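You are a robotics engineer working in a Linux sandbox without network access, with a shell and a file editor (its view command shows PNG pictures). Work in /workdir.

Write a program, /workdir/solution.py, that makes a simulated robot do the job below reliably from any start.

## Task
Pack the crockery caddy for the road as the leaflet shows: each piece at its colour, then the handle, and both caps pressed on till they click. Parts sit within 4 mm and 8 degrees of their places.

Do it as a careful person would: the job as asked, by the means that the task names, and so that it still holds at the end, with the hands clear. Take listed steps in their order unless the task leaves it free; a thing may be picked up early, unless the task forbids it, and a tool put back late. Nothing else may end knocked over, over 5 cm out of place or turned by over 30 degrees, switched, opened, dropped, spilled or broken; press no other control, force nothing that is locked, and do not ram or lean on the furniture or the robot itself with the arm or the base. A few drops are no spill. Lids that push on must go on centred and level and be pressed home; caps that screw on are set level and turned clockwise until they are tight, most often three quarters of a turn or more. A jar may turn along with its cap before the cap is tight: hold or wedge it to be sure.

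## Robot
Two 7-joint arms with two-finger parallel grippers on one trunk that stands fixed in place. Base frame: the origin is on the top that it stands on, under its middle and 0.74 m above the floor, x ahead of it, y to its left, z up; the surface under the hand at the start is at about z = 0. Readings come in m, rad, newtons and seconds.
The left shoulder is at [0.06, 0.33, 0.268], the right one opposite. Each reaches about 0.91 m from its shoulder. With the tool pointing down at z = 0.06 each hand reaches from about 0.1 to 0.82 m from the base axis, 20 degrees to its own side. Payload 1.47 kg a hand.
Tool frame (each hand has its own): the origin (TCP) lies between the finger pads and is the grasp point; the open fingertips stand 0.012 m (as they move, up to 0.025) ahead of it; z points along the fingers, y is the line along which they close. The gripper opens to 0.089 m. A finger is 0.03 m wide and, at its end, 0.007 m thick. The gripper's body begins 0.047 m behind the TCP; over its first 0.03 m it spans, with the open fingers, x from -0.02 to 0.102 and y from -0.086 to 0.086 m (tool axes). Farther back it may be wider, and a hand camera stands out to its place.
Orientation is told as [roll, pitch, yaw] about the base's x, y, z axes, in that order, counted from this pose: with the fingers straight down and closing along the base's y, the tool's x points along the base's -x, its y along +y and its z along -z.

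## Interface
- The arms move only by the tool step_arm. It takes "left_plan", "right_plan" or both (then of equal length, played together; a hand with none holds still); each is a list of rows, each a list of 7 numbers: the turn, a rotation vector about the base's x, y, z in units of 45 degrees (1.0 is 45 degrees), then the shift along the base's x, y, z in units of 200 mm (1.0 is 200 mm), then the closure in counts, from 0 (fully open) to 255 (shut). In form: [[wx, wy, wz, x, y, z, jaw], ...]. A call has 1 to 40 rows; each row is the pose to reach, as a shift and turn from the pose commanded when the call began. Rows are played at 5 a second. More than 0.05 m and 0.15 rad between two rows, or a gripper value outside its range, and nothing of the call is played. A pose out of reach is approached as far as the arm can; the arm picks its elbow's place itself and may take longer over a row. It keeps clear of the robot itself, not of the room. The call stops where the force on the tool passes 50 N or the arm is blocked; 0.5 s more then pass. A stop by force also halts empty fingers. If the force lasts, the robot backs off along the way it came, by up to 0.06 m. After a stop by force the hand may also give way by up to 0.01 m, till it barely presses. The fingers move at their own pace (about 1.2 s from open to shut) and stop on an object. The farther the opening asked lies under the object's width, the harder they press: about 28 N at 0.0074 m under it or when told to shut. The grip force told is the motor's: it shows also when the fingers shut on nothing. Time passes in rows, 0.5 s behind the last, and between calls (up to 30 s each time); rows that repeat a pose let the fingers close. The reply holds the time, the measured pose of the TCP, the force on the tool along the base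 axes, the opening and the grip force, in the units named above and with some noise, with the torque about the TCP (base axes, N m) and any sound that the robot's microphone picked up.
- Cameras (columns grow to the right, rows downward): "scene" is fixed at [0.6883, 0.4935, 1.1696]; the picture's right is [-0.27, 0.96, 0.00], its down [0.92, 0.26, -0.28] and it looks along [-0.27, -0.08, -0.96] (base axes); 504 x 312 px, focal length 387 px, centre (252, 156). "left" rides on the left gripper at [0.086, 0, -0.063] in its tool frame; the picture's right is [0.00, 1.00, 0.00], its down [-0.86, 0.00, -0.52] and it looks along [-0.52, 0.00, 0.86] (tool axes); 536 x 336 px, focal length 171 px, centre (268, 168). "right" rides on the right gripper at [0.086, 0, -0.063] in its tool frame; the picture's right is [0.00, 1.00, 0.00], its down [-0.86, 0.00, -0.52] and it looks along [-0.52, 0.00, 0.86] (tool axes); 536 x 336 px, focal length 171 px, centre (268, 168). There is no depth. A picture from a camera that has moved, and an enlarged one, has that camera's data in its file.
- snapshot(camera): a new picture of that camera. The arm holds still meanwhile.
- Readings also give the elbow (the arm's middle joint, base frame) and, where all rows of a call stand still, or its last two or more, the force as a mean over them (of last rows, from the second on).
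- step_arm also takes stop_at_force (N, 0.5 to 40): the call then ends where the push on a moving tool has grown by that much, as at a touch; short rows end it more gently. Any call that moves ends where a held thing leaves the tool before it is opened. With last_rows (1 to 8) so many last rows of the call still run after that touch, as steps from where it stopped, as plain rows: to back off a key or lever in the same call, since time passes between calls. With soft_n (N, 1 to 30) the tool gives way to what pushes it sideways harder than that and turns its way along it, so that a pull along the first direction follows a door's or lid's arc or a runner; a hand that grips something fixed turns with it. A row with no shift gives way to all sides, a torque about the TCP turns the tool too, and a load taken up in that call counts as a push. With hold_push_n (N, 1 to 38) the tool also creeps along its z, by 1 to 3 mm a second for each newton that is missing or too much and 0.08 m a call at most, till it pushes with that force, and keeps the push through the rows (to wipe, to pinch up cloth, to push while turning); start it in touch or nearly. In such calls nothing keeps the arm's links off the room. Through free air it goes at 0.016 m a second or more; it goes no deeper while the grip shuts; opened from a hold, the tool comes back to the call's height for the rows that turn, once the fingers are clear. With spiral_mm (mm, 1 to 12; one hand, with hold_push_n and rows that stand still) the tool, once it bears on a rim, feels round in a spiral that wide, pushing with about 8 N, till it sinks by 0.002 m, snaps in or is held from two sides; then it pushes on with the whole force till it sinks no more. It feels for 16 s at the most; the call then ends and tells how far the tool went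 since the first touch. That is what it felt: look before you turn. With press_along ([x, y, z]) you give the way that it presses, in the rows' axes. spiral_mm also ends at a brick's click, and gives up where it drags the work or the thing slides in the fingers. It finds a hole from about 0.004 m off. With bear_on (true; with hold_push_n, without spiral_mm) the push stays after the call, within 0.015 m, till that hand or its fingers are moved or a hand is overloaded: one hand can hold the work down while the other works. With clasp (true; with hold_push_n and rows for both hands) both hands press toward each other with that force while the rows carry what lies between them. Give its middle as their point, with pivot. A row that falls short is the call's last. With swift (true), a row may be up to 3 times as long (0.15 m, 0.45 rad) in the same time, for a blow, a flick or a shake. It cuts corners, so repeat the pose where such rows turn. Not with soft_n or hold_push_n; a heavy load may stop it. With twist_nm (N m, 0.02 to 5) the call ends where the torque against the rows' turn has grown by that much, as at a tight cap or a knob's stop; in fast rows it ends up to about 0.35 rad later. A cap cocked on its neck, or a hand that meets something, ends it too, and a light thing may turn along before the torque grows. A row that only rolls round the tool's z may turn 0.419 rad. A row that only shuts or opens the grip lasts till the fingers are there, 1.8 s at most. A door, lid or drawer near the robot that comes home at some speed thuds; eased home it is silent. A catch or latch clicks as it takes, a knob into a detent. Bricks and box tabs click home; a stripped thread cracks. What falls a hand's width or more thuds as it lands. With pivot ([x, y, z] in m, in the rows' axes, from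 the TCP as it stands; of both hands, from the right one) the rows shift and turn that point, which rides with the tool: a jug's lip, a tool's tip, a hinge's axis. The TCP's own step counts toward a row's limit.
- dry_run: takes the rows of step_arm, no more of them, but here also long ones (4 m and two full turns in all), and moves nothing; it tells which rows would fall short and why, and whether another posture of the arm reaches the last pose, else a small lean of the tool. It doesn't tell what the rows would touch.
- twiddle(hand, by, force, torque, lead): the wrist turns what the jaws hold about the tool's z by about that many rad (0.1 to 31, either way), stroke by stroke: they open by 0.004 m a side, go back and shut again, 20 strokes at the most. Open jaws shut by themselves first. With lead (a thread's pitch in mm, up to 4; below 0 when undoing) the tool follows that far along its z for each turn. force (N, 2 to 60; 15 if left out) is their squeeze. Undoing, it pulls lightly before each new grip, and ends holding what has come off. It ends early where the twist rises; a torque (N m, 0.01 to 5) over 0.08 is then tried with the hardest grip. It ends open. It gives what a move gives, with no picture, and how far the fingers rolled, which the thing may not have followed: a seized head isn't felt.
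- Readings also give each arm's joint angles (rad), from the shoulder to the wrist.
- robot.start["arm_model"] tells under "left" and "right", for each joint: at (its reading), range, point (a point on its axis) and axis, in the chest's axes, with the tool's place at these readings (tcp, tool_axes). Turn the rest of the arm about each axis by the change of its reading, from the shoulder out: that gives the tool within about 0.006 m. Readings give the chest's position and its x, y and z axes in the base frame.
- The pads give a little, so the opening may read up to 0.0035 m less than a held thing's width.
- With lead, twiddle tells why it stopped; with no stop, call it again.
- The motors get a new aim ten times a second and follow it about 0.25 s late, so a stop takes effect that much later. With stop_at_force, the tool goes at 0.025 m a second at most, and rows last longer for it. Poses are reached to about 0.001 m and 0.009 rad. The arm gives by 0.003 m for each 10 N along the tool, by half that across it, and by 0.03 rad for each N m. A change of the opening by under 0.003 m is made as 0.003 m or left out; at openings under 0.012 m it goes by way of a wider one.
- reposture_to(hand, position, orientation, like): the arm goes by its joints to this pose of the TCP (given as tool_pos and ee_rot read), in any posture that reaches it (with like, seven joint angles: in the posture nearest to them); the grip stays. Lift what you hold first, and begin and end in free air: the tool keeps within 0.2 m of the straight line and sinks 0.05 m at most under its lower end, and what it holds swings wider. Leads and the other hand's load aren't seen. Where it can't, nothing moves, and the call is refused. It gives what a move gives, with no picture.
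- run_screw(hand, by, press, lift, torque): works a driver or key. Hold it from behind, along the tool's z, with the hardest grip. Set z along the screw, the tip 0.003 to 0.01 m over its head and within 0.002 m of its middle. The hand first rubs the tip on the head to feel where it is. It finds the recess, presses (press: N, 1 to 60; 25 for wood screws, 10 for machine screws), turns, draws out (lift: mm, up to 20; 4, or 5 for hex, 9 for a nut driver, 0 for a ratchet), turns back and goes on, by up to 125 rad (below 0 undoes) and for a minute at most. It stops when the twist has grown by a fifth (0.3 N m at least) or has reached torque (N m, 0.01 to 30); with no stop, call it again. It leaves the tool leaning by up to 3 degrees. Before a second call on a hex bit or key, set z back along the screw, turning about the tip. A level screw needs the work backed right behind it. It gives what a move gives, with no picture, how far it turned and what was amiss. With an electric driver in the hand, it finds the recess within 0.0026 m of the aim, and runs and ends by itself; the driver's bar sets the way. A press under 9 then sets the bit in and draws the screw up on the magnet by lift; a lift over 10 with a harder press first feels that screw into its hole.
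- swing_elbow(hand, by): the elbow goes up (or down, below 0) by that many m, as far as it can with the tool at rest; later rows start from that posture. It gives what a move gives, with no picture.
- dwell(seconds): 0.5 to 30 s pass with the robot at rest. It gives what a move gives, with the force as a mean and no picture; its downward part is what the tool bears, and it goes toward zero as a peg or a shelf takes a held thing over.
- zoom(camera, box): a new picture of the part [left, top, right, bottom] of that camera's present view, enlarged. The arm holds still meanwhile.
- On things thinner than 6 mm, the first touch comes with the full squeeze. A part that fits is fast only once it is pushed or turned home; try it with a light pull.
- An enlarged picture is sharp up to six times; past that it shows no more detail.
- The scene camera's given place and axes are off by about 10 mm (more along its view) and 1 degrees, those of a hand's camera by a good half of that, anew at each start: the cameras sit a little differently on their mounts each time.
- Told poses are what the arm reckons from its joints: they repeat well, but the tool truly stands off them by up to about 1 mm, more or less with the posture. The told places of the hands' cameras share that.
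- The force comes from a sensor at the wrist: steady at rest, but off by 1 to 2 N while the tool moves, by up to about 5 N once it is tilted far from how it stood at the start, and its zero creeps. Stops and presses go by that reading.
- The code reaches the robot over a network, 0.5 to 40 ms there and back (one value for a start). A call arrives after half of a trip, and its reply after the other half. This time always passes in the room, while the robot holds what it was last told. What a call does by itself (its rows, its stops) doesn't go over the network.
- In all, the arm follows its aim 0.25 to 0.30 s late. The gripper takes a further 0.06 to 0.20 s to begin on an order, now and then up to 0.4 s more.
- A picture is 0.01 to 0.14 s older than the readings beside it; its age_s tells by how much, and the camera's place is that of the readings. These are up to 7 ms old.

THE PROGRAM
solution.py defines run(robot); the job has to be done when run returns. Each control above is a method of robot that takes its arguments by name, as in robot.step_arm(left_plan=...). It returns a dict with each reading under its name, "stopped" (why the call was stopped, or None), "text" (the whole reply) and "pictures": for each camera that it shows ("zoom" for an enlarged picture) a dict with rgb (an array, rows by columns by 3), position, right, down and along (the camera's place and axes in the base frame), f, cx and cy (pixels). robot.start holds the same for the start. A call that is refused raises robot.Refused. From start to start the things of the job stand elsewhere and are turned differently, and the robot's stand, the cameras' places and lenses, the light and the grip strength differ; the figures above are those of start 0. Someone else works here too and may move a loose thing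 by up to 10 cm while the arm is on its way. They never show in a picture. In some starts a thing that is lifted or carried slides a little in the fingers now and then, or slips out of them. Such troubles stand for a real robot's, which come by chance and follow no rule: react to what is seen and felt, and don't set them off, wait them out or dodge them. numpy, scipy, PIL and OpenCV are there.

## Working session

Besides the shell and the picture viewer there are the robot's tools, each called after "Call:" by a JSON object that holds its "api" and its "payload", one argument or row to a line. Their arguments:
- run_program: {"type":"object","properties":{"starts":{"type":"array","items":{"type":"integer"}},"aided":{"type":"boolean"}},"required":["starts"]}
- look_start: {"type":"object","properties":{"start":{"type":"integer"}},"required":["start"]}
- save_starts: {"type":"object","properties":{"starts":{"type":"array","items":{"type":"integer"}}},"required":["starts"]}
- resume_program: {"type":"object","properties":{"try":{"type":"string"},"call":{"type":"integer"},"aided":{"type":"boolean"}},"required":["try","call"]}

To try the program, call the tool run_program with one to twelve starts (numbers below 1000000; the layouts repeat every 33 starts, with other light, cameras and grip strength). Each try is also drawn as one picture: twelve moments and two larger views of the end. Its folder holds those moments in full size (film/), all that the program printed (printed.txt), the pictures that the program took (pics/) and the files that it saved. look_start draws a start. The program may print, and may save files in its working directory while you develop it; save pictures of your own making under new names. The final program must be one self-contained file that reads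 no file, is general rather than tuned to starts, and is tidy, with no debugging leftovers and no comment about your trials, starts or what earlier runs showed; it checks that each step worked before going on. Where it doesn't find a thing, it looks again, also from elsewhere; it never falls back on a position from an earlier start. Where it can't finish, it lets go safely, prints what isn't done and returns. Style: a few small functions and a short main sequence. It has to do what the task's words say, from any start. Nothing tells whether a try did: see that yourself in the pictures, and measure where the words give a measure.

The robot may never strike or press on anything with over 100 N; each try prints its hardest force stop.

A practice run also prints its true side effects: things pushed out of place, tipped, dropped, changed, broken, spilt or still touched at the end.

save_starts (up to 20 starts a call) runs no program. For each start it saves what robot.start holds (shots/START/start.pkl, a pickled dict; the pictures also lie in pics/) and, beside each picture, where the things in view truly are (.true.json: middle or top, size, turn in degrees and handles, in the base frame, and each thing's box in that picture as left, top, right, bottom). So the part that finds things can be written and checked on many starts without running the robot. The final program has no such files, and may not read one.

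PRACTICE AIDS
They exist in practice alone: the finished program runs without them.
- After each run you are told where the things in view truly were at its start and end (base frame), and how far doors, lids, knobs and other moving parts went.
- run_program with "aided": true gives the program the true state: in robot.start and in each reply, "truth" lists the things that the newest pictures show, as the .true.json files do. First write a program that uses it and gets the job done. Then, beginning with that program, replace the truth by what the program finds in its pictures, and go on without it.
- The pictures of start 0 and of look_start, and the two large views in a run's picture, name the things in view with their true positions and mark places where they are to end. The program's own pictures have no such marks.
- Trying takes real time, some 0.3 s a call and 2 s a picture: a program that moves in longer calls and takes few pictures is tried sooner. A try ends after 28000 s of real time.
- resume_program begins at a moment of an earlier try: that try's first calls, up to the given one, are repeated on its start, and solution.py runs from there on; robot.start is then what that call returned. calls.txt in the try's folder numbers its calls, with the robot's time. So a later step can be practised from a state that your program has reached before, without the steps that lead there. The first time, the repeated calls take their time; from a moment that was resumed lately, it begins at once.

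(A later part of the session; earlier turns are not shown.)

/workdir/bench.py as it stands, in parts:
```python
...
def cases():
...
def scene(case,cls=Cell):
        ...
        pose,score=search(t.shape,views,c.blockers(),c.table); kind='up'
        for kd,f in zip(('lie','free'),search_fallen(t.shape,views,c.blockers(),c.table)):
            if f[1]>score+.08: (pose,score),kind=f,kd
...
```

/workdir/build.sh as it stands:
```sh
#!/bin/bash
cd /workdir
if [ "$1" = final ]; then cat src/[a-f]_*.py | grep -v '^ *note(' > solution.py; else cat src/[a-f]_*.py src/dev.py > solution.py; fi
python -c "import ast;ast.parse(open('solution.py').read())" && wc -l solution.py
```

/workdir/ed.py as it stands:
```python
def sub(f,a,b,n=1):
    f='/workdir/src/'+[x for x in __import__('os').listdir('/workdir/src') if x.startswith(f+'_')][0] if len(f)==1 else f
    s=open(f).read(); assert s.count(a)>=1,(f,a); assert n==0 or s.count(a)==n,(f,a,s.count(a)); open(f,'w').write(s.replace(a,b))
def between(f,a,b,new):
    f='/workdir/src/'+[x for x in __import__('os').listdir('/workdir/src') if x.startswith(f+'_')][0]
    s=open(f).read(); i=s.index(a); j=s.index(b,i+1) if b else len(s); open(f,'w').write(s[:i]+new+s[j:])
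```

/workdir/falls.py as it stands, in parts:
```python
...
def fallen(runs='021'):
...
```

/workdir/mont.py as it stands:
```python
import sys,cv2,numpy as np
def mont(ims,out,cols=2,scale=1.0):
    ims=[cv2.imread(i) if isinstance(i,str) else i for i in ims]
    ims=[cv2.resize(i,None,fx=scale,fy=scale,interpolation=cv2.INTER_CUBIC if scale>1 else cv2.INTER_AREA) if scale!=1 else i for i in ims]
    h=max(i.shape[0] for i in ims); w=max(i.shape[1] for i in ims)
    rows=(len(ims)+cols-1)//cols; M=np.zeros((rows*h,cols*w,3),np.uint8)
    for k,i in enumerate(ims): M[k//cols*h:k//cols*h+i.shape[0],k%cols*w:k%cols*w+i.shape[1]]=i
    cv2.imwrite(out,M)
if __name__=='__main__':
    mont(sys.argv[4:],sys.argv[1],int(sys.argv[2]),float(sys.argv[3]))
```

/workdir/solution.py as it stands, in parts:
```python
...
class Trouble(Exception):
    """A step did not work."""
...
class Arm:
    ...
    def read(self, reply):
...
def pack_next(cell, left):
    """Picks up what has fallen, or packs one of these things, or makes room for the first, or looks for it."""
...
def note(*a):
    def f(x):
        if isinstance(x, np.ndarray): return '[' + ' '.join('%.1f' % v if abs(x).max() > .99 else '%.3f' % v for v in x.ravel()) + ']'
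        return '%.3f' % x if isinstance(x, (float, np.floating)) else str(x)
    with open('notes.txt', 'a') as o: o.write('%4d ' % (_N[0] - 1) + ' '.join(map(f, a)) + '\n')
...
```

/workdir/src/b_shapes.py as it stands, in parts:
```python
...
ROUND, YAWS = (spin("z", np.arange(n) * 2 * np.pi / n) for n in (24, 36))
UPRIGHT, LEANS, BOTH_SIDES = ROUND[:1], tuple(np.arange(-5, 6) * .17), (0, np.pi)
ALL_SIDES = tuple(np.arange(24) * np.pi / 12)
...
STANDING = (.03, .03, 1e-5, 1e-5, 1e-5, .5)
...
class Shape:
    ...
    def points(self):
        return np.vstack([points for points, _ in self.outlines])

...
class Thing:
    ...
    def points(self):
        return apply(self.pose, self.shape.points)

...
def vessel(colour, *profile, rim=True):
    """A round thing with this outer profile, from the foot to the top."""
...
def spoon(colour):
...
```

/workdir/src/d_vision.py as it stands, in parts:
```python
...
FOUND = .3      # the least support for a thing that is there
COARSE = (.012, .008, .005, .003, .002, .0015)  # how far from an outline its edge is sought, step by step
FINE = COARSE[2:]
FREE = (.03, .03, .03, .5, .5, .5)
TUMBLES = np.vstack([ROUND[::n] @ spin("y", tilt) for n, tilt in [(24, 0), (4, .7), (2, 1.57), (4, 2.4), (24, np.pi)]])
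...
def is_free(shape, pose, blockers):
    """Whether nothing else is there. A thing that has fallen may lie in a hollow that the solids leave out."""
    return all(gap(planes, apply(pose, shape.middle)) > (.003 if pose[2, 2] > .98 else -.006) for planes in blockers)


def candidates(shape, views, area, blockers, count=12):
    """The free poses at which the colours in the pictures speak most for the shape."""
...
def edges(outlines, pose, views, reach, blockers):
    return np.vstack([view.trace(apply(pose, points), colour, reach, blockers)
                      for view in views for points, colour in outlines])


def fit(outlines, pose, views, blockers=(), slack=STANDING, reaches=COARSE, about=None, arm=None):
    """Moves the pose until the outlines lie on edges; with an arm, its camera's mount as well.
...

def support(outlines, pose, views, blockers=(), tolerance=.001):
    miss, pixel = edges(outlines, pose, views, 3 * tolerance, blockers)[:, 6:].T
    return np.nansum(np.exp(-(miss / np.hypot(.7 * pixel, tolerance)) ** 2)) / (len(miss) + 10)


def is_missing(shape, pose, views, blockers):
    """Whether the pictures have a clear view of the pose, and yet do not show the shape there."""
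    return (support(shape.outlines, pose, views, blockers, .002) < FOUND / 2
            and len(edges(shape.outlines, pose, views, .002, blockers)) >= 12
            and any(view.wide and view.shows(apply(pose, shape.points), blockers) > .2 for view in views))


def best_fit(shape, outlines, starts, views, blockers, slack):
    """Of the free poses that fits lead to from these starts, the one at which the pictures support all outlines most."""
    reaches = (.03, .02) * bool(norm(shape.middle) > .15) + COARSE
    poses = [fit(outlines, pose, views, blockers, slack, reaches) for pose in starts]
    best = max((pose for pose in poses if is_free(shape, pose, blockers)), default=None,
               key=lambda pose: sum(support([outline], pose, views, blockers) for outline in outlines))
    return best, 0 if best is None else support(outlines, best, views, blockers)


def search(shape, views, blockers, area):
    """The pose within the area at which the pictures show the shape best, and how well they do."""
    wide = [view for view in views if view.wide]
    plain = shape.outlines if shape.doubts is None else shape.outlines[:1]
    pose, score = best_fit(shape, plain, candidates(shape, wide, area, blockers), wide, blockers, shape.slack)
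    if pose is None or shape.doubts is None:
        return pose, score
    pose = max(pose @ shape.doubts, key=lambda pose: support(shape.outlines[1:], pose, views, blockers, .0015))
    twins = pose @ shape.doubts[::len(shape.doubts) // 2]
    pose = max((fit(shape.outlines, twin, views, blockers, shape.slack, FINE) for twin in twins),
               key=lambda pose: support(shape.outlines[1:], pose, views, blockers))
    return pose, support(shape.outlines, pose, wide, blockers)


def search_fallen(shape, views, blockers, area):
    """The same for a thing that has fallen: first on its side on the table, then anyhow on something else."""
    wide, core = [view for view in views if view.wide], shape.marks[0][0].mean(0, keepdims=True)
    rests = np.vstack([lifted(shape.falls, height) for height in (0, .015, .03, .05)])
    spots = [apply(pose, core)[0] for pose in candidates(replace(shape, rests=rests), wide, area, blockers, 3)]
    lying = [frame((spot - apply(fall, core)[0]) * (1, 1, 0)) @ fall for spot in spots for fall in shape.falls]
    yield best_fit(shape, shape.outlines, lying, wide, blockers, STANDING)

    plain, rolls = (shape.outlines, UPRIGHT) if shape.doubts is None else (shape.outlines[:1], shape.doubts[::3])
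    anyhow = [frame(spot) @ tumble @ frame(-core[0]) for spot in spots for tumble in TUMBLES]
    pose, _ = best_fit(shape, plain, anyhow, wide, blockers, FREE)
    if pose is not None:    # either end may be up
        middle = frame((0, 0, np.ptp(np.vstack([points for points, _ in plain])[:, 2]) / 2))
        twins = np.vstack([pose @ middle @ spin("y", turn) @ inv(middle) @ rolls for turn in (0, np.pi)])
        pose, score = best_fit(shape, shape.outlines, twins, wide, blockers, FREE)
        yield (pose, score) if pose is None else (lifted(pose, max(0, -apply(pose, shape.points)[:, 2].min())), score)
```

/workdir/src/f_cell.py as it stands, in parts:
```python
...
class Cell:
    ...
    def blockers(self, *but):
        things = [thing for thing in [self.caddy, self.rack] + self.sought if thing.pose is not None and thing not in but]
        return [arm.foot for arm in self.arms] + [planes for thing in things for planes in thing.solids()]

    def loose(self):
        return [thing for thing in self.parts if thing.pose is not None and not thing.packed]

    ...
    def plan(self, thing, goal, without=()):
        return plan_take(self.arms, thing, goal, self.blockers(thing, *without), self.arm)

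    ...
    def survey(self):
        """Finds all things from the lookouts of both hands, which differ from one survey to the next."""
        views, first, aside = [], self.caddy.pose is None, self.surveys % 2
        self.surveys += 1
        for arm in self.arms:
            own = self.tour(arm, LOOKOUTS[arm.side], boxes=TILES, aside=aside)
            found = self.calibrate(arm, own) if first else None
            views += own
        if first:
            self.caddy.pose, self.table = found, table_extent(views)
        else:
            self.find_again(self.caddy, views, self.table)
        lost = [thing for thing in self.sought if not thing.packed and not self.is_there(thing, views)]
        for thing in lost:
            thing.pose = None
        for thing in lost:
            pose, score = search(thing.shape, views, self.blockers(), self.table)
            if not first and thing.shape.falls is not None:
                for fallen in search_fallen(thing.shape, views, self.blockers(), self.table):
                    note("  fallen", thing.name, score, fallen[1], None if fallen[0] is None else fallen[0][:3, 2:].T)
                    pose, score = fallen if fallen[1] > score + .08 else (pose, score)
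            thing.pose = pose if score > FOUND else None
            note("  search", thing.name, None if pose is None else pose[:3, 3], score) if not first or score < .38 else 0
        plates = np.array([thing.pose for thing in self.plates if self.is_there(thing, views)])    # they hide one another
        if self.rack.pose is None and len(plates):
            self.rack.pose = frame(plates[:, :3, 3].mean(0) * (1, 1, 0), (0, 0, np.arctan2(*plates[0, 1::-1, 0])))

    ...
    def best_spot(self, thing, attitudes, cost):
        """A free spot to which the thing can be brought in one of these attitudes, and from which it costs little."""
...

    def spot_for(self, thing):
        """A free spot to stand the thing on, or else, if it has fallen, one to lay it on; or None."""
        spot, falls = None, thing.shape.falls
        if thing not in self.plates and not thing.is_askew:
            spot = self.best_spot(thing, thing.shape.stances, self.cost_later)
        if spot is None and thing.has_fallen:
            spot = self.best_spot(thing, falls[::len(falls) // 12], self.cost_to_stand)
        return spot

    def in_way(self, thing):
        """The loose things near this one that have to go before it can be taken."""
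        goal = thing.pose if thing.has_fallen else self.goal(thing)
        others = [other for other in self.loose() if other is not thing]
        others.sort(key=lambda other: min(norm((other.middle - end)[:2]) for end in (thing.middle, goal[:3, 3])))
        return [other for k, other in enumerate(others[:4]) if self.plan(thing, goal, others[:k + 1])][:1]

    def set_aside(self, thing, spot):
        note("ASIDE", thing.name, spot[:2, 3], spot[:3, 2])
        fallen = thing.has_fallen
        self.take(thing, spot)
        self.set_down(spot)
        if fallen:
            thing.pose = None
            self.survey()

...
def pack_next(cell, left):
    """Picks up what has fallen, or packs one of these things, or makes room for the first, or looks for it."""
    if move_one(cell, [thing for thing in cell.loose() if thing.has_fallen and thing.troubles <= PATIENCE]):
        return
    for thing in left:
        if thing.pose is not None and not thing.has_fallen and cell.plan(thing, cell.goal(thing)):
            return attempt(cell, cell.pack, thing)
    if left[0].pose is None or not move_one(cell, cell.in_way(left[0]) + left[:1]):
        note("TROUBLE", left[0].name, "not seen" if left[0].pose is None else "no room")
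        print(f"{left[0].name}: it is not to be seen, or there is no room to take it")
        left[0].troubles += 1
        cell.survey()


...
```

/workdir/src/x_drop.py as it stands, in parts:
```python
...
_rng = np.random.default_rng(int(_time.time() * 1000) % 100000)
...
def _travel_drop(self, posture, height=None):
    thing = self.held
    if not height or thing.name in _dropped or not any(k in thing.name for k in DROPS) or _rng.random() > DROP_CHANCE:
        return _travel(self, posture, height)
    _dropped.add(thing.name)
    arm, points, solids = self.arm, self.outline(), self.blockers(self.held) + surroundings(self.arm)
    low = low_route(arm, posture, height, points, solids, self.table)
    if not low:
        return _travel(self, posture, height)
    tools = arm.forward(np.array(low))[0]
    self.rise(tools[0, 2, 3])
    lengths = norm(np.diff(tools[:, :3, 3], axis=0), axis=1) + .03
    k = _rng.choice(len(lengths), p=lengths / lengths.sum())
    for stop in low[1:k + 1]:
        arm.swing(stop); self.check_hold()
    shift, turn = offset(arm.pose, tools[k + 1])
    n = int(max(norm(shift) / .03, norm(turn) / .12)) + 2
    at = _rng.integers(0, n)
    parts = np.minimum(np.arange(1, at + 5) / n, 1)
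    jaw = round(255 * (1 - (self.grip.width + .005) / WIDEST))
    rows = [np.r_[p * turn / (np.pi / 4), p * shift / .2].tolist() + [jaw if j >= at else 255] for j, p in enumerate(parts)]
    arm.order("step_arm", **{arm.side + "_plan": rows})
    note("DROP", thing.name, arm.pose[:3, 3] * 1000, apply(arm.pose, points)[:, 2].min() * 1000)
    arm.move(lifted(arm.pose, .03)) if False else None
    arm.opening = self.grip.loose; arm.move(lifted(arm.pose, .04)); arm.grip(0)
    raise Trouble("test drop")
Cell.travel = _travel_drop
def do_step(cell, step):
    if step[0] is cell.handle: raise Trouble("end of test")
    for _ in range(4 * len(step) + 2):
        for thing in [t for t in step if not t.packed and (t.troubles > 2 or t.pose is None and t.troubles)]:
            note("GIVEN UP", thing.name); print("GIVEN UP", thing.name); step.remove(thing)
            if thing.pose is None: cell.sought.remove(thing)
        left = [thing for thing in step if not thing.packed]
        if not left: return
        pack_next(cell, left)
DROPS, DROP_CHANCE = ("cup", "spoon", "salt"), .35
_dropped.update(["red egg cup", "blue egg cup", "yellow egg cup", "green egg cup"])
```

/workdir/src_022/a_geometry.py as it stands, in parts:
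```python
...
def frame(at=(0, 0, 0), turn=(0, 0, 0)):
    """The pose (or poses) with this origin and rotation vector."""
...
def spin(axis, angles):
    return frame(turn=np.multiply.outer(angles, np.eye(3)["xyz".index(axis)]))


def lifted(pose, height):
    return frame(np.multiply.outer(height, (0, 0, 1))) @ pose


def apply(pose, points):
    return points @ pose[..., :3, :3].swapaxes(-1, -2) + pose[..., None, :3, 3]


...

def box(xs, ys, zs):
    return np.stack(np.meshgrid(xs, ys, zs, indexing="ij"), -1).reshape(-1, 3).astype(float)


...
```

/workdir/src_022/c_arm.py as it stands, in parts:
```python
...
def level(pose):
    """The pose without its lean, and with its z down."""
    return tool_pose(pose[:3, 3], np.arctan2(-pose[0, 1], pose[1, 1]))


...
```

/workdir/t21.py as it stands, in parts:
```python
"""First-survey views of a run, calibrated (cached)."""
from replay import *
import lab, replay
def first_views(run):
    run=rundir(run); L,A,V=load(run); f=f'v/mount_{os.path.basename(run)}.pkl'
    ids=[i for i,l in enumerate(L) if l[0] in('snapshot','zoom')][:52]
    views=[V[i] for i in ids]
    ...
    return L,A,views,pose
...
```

```bash
cd /workdir; export OMP_NUM_THREADS=1; sleep 45; pgrep -f bench.py; grep -h "spoon t90 z6 free" /tmp/b0.txt /tmp/b1.txt; cat > t33.py <<'EOF'
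from bench import *
for k in map(int,sys.argv[1:]):
    case=cases()[k]; c,t,views=scene(case); views=views(); T=case[4][t.name]; shape=t.shape; bl=c.blockers(); wide=[v for v in views if v.wide]
    R=list(search_fallen(shape,views,bl,c.table)); print(k,T,[r[1] for r in R])
    middle=frame(shape.middle[0])
    for pose,_ in R:
     for vs in (wide,views):
      for turn in (0,np.pi):
            p=fit(shape.outlines,pose@middle@spin('y',turn)@inv(middle),vs,bl,FREE)
            print(len(vs),'%.0f'%turn,'e%.0f'%(1000*norm(apply(p,shape.middle)[0]-T['centre'])),'t%.0f'%np.degrees(np.arccos(p[2,2])),'free',is_free(shape,p,bl),[[round(float(support([o],p,w,bl)),2) for o in shape.outlines] for w in (wide,views)],'%.2f'%support(shape.outlines,p,wide,bl))
EOF
(timeout 500 python t33.py 47 52 > /tmp/c0.txt 2>&1 &); timeout 500 python t33.py 15 21; sleep 10; cat /tmp/c0.txt
```

```text
2282
24 021_69 green spoon t90 z6 free 0.73 e1 a-0 39s 
35 021_71 yellow spoon t90 z6 free 0.56 e7 a1 34s BAD
43 021_71 red spoon t90 z6 free 0.34 e291 a-36 37s BAD
59 021_76 red spoon t90 z6 free 0.63 e2 a3 42s 
83 022_109 yellow spoon t90 z6 free 0.73 e4 a-3 37s 
15 {'name': 'red picnic cup', 'centre': [0.385, 0.494, 0.032], 'size': [0.06, 0.058, 0.085], 'yaw': -4.0, 'tilt': 94, 'foot_top_z': [-0.012, 0.077]} [np.float64(0.4371468559779741), np.float64(0.5147298043430019)]
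13 0 e2 t97 free True [[0.55, 0.39], [0.57, 0.41]] 0.51
13 3 e4 t91 free True [[0.45, 0.21], [0.43, 0.24]] 0.38
52 0 e1 t94 free True [[0.54, 0.4], [0.64, 0.43]] 0.50
52 3 e3 t92 free True [[0.45, 0.16], [0.48, 0.2]] 0.37
13 0 e1 t96 free True [[0.55, 0.4], [0.58, 0.42]] 0.51
13 3 e5 t90 free True [[0.43, 0.19], [0.41, 0.23]] 0.36
52 0 e1 t94 free True [[0.54, 0.4], [0.64, 0.44]] 0.51
52 3 e3 t92 free True [[0.45, 0.19], [0.49, 0.21]] 0.37
21 {'name': 'red picnic cup', 'centre': [0.2, 0.604, 0.028], 'size': [0.06, 0.058, 0.085], 'yaw': -148.0, 'tilt': 88, 'foot_top_z': [-0.013, 0.069]} [np.float64(0.44468836752546587), np.float64(0.45605459906969587)]
13 0 e6 t85 free True [[0.5, 0.3], [0.35, 0.25]] 0.44
13 3 e1 t93 free True [[0.51, 0.3], [0.49, 0.28]] 0.45
52 0 e4 t86 free True [[0.35, 0.2], [0.4, 0.31]] 0.31
52 3 e2 t90 free True [[0.47, 0.24], [0.53, 0.29]] 0.41
13 0 e1 t93 free True [[0.51, 0.31], [0.48, 0.29]] 0.46
13 3 e6 t85 free True [[0.51, 0.32], [0.35, 0.27]] 0.45
52 0 e2 t90 free True [[0.47, 0.27], [0.53, 0.31]] 0.42
52 3 e5 t87 free True [[0.35, 0.2], [0.4, 0.31]] 0.30
47 {'name': 'red picnic cup', 'centre': [0.205, 0.135, 0.059], 'size': [0.06, 0.058, 0.085], 'yaw': -155.0, 'tilt': 55, 'foot_top_z': [0.0, 0.118]} [np.float64(0.24703584029505785), np.float64(0.5282310723296223)]
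13 0 e17 t89 free True [[0.36, 0.23], [0.32, 0.19]] 0.33
13 3 e22 t99 free True [[0.34, 0.17], [0.31, 0.17]] 0.30
52 0 e14 t92 free True [[0.33, 0.23], [0.31, 0.19]] 0.31
52 3 e22 t101 free True [[0.34, 0.18], [0.3, 0.19]] 0.31
13 0 e3 t132 free True [[0.5, 0.45], [0.51, 0.6]] 0.50
13 3 e1 t55 free True [[0.61, 0.41], [0.6, 0.42]] 0.56
52 0 e3 t132 free True [[0.49, 0.47], [0.51, 0.62]] 0.50
52 3 e1 t56 free True [[0.59, 0.4], [0.63, 0.42]] 0.54
52 {'name': 'yellow egg cup', 'centre': [0.342, -0.142, 0.019], 'size': [0.042, 0.042, 0.038], 'yaw': 21.0, 'tilt': 78, 'foot_top_z': [-0.014, 0.052]} [np.float64(0.32123852921540585), np.float64(0.4520836598683384)]
13 0 e14 t53 free True [[0.32, 0.37], [0.24, 0.3]] 0.37
13 3 e9 t96 free True [[0.27, 0.05], [0.22, 0.03]] 0.20
52 0 e13 t69 free True [[0.3, 0.33], [0.28, 0.33]] 0.34
52 3 e9 t95 free True [[0.26, 0.02], [0.25, 0.03]] 0.17
13 0 e16 t33 free True [[0.4, 0.48], [0.32, 0.34]] 0.48
13 3 e7 t159 free True [[0.23, 0.22], [0.23, 0.18]] 0.25
52 0 e14 t29 free True [[0.36, 0.38], [0.38, 0.37]] 0.40
52 3 e13 t155 free True [[0.35, 0.2], [0.36, 0.2]] 0.31
```

```bash
cd /workdir; export OMP_NUM_THREADS=1; cat > /tmp/e6.py <<'EOF'
from ed import *
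between('d','def support(','def is_missing(','''def matches(outlines, pose, views, blockers=(), tolerance=.001):
    """For each spot of the outlines that is in sight: how well it lies on an edge, from 0 to 1."""
    miss, pixel = edges(outlines, pose, views, 3 * tolerance, blockers)[:, 6:].T
    return np.nan_to_num(np.exp(-(miss / np.hypot(.7 * pixel, tolerance)) ** 2))


def support(*arguments):
    each = matches(*arguments)
    return each.sum() / (len(each) + 10)


''')
between('d','def best_fit(','def search(','''def best_fit(shape, outlines, starts, views, blockers, slack):
    """Of the free poses that fits lead to from these starts, the one that the pictures speak for most, and its support."""
    reaches = (.03, .02) * bool(norm(shape.middle) > .15) + COARSE
    poses = [fit(outlines, pose, views, blockers, slack, reaches) for pose in starts]
    best = max((pose for pose in poses if is_free(shape, pose, blockers)), default=None,
               key=lambda pose: (matches(outlines, pose, views, blockers) - FOUND).sum())
    return best, 0 if best is None else support(outlines, best, views, blockers)


''')
sub('d','yield best_fit(shape, shape.outlines, lying, wide, blockers, STANDING)','yield best_fit(shape, shape.outlines, lying, wide, blockers, LYING)')
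sub('d','FREE = (.03, .03, .03, .5, .5, .5)','LYING, FREE = (.03, .03, .001, .3, 1e-5, .5), (.03, .03, .03, .5, .5, .5)')
sub('d','''        pose, score = best_fit(shape, shape.outlines, twins, wide, blockers, FREE)
        yield (pose, score) if pose is None else (lifted(pose, max(0, -apply(pose, shape.points)[:, 2].min())), score)
''','''        pose, score = best_fit(shape, shape.outlines, twins, wide, blockers, FREE)
    if pose is not None:
        pose = fit(shape.outlines, pose, views, blockers, FREE, FINE)
        yield lifted(pose, max(0, -apply(pose, shape.points)[:, 2].min())), score
''')
EOF
python /tmp/e6.py; grep -n "support(" src/*.py | grep "=" | grep -E "tolerance=|blockers=" ; cp /tmp/b0.txt /tmp/b0_prev.txt; cp /tmp/b1.txt /tmp/b1_prev.txt; (timeout 575 python t34.py $(seq 62 77) > /tmp/d0.txt 2>&1 &); timeout 570 python t34.py $(seq 78 92) > /tmp/d1.txt 2>&1; sleep 5; cat /tmp/d0.txt /tmp/d1.txt
```

```text
62 red cup >up[l z45 b12 l17 r17 c11] 13s
63 yellow spoon handle>up[l z44 b18 l0 r0 c0] handle>up[l z44 b18 l10 r0 c2] left cap>up[l z11 b6 l0 r-0 c2] right cap>up[l z11 b6 l-0 r-0 c3] right cap>up[l z11 b6 l0 r0 c2] handle>up[l z44 b18 l10 r0 c2] 223s
64 yellow spoon >lie[l z60 b4 l-0 r0 c12] >up[l z60 b-7 l41 r-0 c11] 31s
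65 yellow spoon >up[l z60 b-7 l41 r-0 c12] 3s
66 red cup >up[l z75 b12 l-2 r-14 c6] 2s
67 red cup >up[l z45 b5 l-18 r0 c17] 2s
68 blue cup >lie[l z15 b12 l-22 r0 c7] >up[l z75 b12 l38 r-0 c2] 9s
69 yellow cup >up[l z75 b12 l-15 r2 c1] 4s
70 red spoon >lie[l z12 b4 l3 r2 c37] >up[l z60 b-7 l41 r-0 c10] 11s
71 blue spoon FAIL 37s
72 red cup >lie[l z45 b5 l-3 r-15 c16] >up[l z75 b12 l-29 r0 c8] 13s
73 green spoon yellow cup>up[l z78 b20 l-10 r-0 c1] >lie[l z60 b-1 l14 r-21 c11] >up[l z60 b-4 l32 r-0 c9] 20s
74 green cup >up[l z75 b12 l27 r15 c9] 3s
75 blue spoon >up[l z60 b-4 l32 r0 c9] 1s
76 green spoon >up[l z60 b-1 l-21 r-0 c7] 2s
77 green spoon >up[l z60 b-4 l-32 r-0 c9] 1s
78 blue cup >up[l z75 b12 l33 r14 c7] 2s
79 red spoon >lie[l z12 b4 l-0 r-0 c30] >up[l z60 b-4 l-32 r0 c9] 52s
80 red cup >up[l z45 b12 l-18 r8 c12] 4s
81 yellow cup >up[l z75 b5 l29 r-0 c13] 3s
82 green cup >up[l z45 b12 l42 r4 c7] 3s
83 yellow spoon salt pot>up[l z47 b18 l-19 r-0 c1] green spoon>up[l z122 b7 l0 r-0 c0] salt pot>up[l z47 b18 l-19 r0 c1] right cap>up[l z11 b6 l-10 r0 c7] right cap>up[l z11 b6 l-10 r0 c4] salt pot>up[l z47 b18 l-19 r0 c1] 262s
84 blue spoon >lie[l z35 b-1 l-18 r-11 c15] >up[l z60 b-7 l41 r-0 c12] 5s
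85 yellow spoon >lie[l z12 b4 l0 r0 c30] >up[l z60 b-7 l41 r-0 c11] 9s
86 yellow spoon >up[l z60 b-1 l-21 r0 c8] 2s
87 yellow spoon >lie[l z35 b4 l-0 r0 c21] >up[l z60 b-1 l-21 r0 c7] 27s
88 blue spoon >up[l z35 b-7 l41 r-0 c20] 2s
89 yellow cup >up[l z75 b5 l9 r5 c10] 3s
90 green cup >lie[l z45 b5 l-3 r30 c27] >up[l z45 b12 l-18 r15 c10] 11s
91 green spoon FAIL 13s
92 blue spoon right cap>up[l z11 b6 l-0 r0 c6] salt pot>up[l z47 b18 l-10 r-0 c1] handle>up[l z44 b18 l-10 r0 c1] handle>up[l z44 b18 l-10 r0 c0] left cap>up[l z11 b6 l0 r-0 c2] FAIL 160s
```

```bash
cd /workdir; export OMP_NUM_THREADS=1; cat > /tmp/e7.py <<'EOF'
from ed import *
sub('a','def box(xs','''def roll_of(pose):
    """How far a thing on its side is turned about its own z, from where its x points down."""
    return np.arctan2(pose[2, 1], -pose[2, 0])


def box(xs''')
between('d','def search_fallen(',None,'''def settled(shape, pose):
    """The pose of a fallen thing, not sunk into the table, and rolled a little so that fingers can close on it level."""
    pose = pose @ spin("z", round(roll_of(pose) / ALL_SIDES[1]) * ALL_SIDES[1] - roll_of(pose))
    return lifted(pose, max(0, -apply(pose, shape.outlines[0][0])[:, 2].min()))


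def search_fallen(shape, views, blockers, area):
    """Poses, each with its support, for a thing that has fallen: on its side on the table, then anyhow on something else."""
    wide, core = [view for view in views if view.wide], shape.marks[0][0].mean(0, keepdims=True)
    rests = np.vstack([lifted(shape.falls, height) for height in (0, .015, .03, .05)])
    spots = [apply(pose, core)[0] for pose in candidates(replace(shape, rests=rests), wide, area, blockers, 3)]
    lying = [frame((spot - apply(fall, core)[0]) * (1, 1, 0)) @ fall for spot in spots for fall in shape.falls]
    pose, score = best_fit(shape, shape.outlines, lying, wide, blockers, LYING)
    if pose is not None:
        yield settled(shape, pose), score

    plain, rolls = (shape.outlines, UPRIGHT) if shape.doubts is None else (shape.outlines[:1], shape.doubts[::3])
    anyhow = [frame(spot) @ tumble @ frame(-core[0]) for spot in spots for tumble in TUMBLES]
    pose, score = best_fit(shape, plain, anyhow, wide, blockers, FREE)
    if pose is not None:    # either end may be up
        middle = frame((0, 0, max(points[:, 2].max() for points, _ in plain) / 2))
        twins = np.vstack([pose @ middle @ spin("y", turn) @ inv(middle) @ rolls for turn in (0, np.pi)])
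        pose, score = best_fit(shape, shape.outlines, twins, wide, blockers, FREE)
    if pose is not None:
        yield settled(shape, fit(shape.outlines, pose, views, blockers, FREE, FINE)), score
''')
sub('f','None if fallen[0] is None else fallen[0][:3, 2:].T','fallen[0][:3, 2:].T')
between('f','    def spot_for(self','    def set_aside(','''    def spot_for(self, thing):
        """A free spot to stand the thing on, or else, if it has fallen, one to lay it on; or None."""
        spot = None
        if thing not in self.plates and not thing.is_askew:
            spot = self.best_spot(thing, thing.shape.stances, self.cost_later)
        if spot is None and thing.has_fallen:
            spot = self.best_spot(thing, ROUND[::2] @ thing.shape.falls[0] @ spin("z", roll_of(thing.pose)), self.cost_to_stand)
        return spot

    def in_way(self, thing):
        """The loose things near this one that have to go before it can be taken, the farthest first."""
        goal = thing.pose if thing.has_fallen else self.goal(thing)
        others = [other for other in self.loose() if other is not thing]
        others.sort(key=lambda other: min(norm((other.middle - end)[:2]) for end in (thing.middle, goal[:3, 3])))
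        return next((others[:k][::-1] for k in range(5) if self.plan(thing, goal, others[:k])), [])

''')
sub('f','cell.in_way(left[0]) + left[:1]','cell.in_way(left[0])[:1] + left[:1]')
sub('/workdir/bench.py','''for kd,f in zip(('lie','free'),search_fallen(t.shape,views,c.blockers(),c.table)):''','''for kd,f in zip(('lie','free'),search_fallen(t.shape,views,c.blockers(),c.table)):''')
EOF
python /tmp/e7.py; ./build.sh; python - <<'EOF'
from lab import *
s=spoon('red'); p=s.falls[0]@spin('z',.4); print(roll_of(p),roll_of(s.falls[0]),roll_of(vessel('red',(.0257,0),(.0301,.085)).falls[0]),roll_of(settled(s,p)))
EOF
nohup python bench.py 0 2 > /tmp/b0.txt 2>&1 & nohup python bench.py 1 2 > /tmp/b1.txt 2>&1 & sleep 2
```

```text
1642 solution.py
0.39999999999999997 0.0 0.0 0.5235987755982988
```

```bash
cd /workdir; python - <<'EOF'
from ed import *
f='/workdir/src/x_drop.py'
between(f,'def do_step(',None,'''def do_step(cell, step):
    if step[0] is cell.handle: raise Trouble("end of test")
    for _ in range(6 * len(step) + 4):
        for thing in [t for t in step if not t.packed and t.troubles > 3]:
            note("GIVEN UP", thing.name); print("GIVEN UP", thing.name); step.remove(thing); thing.troubles = 99
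            if thing.pose is None: cell.sought.remove(thing)
        left = [thing for thing in step if not thing.packed]
        if not left: return
        pack_next(cell, left)
DROPS = {"spoon": .5, "salt": .3, " cup": .12, "egg": -.12}
''')
sub(f,'''not any(k in thing.name for k in DROPS) or _rng.random() > DROP_CHANCE''','''_rng.random() > sum(p for k, p in DROPS.items() if k in thing.name)''')
EOF
rm -rf src_023; cp -r src src_023; ./build.sh; cat src/x_drop.py >> solution.py; python -c "import ast;ast.parse(open('solution.py').read())"
```

```text
1642 solution.py
Traceback (most recent call last):
  File "<stdin>", line 3, in <module>
  File "/workdir/ed.py", line 5, in between
    f='/workdir/src/'+[x for x in __import__('os').listdir('/workdir/src') if x.startswith(f+'_')][0]
                      ~~~~~~~~~~~~~~~~~~~~~~~~~~~~~~~~~~~~~~~~~~~~~~~~~~~~~~~~~~~~~~~~~~~~~~~~~~~~^^^
IndexError: list index out of range
```

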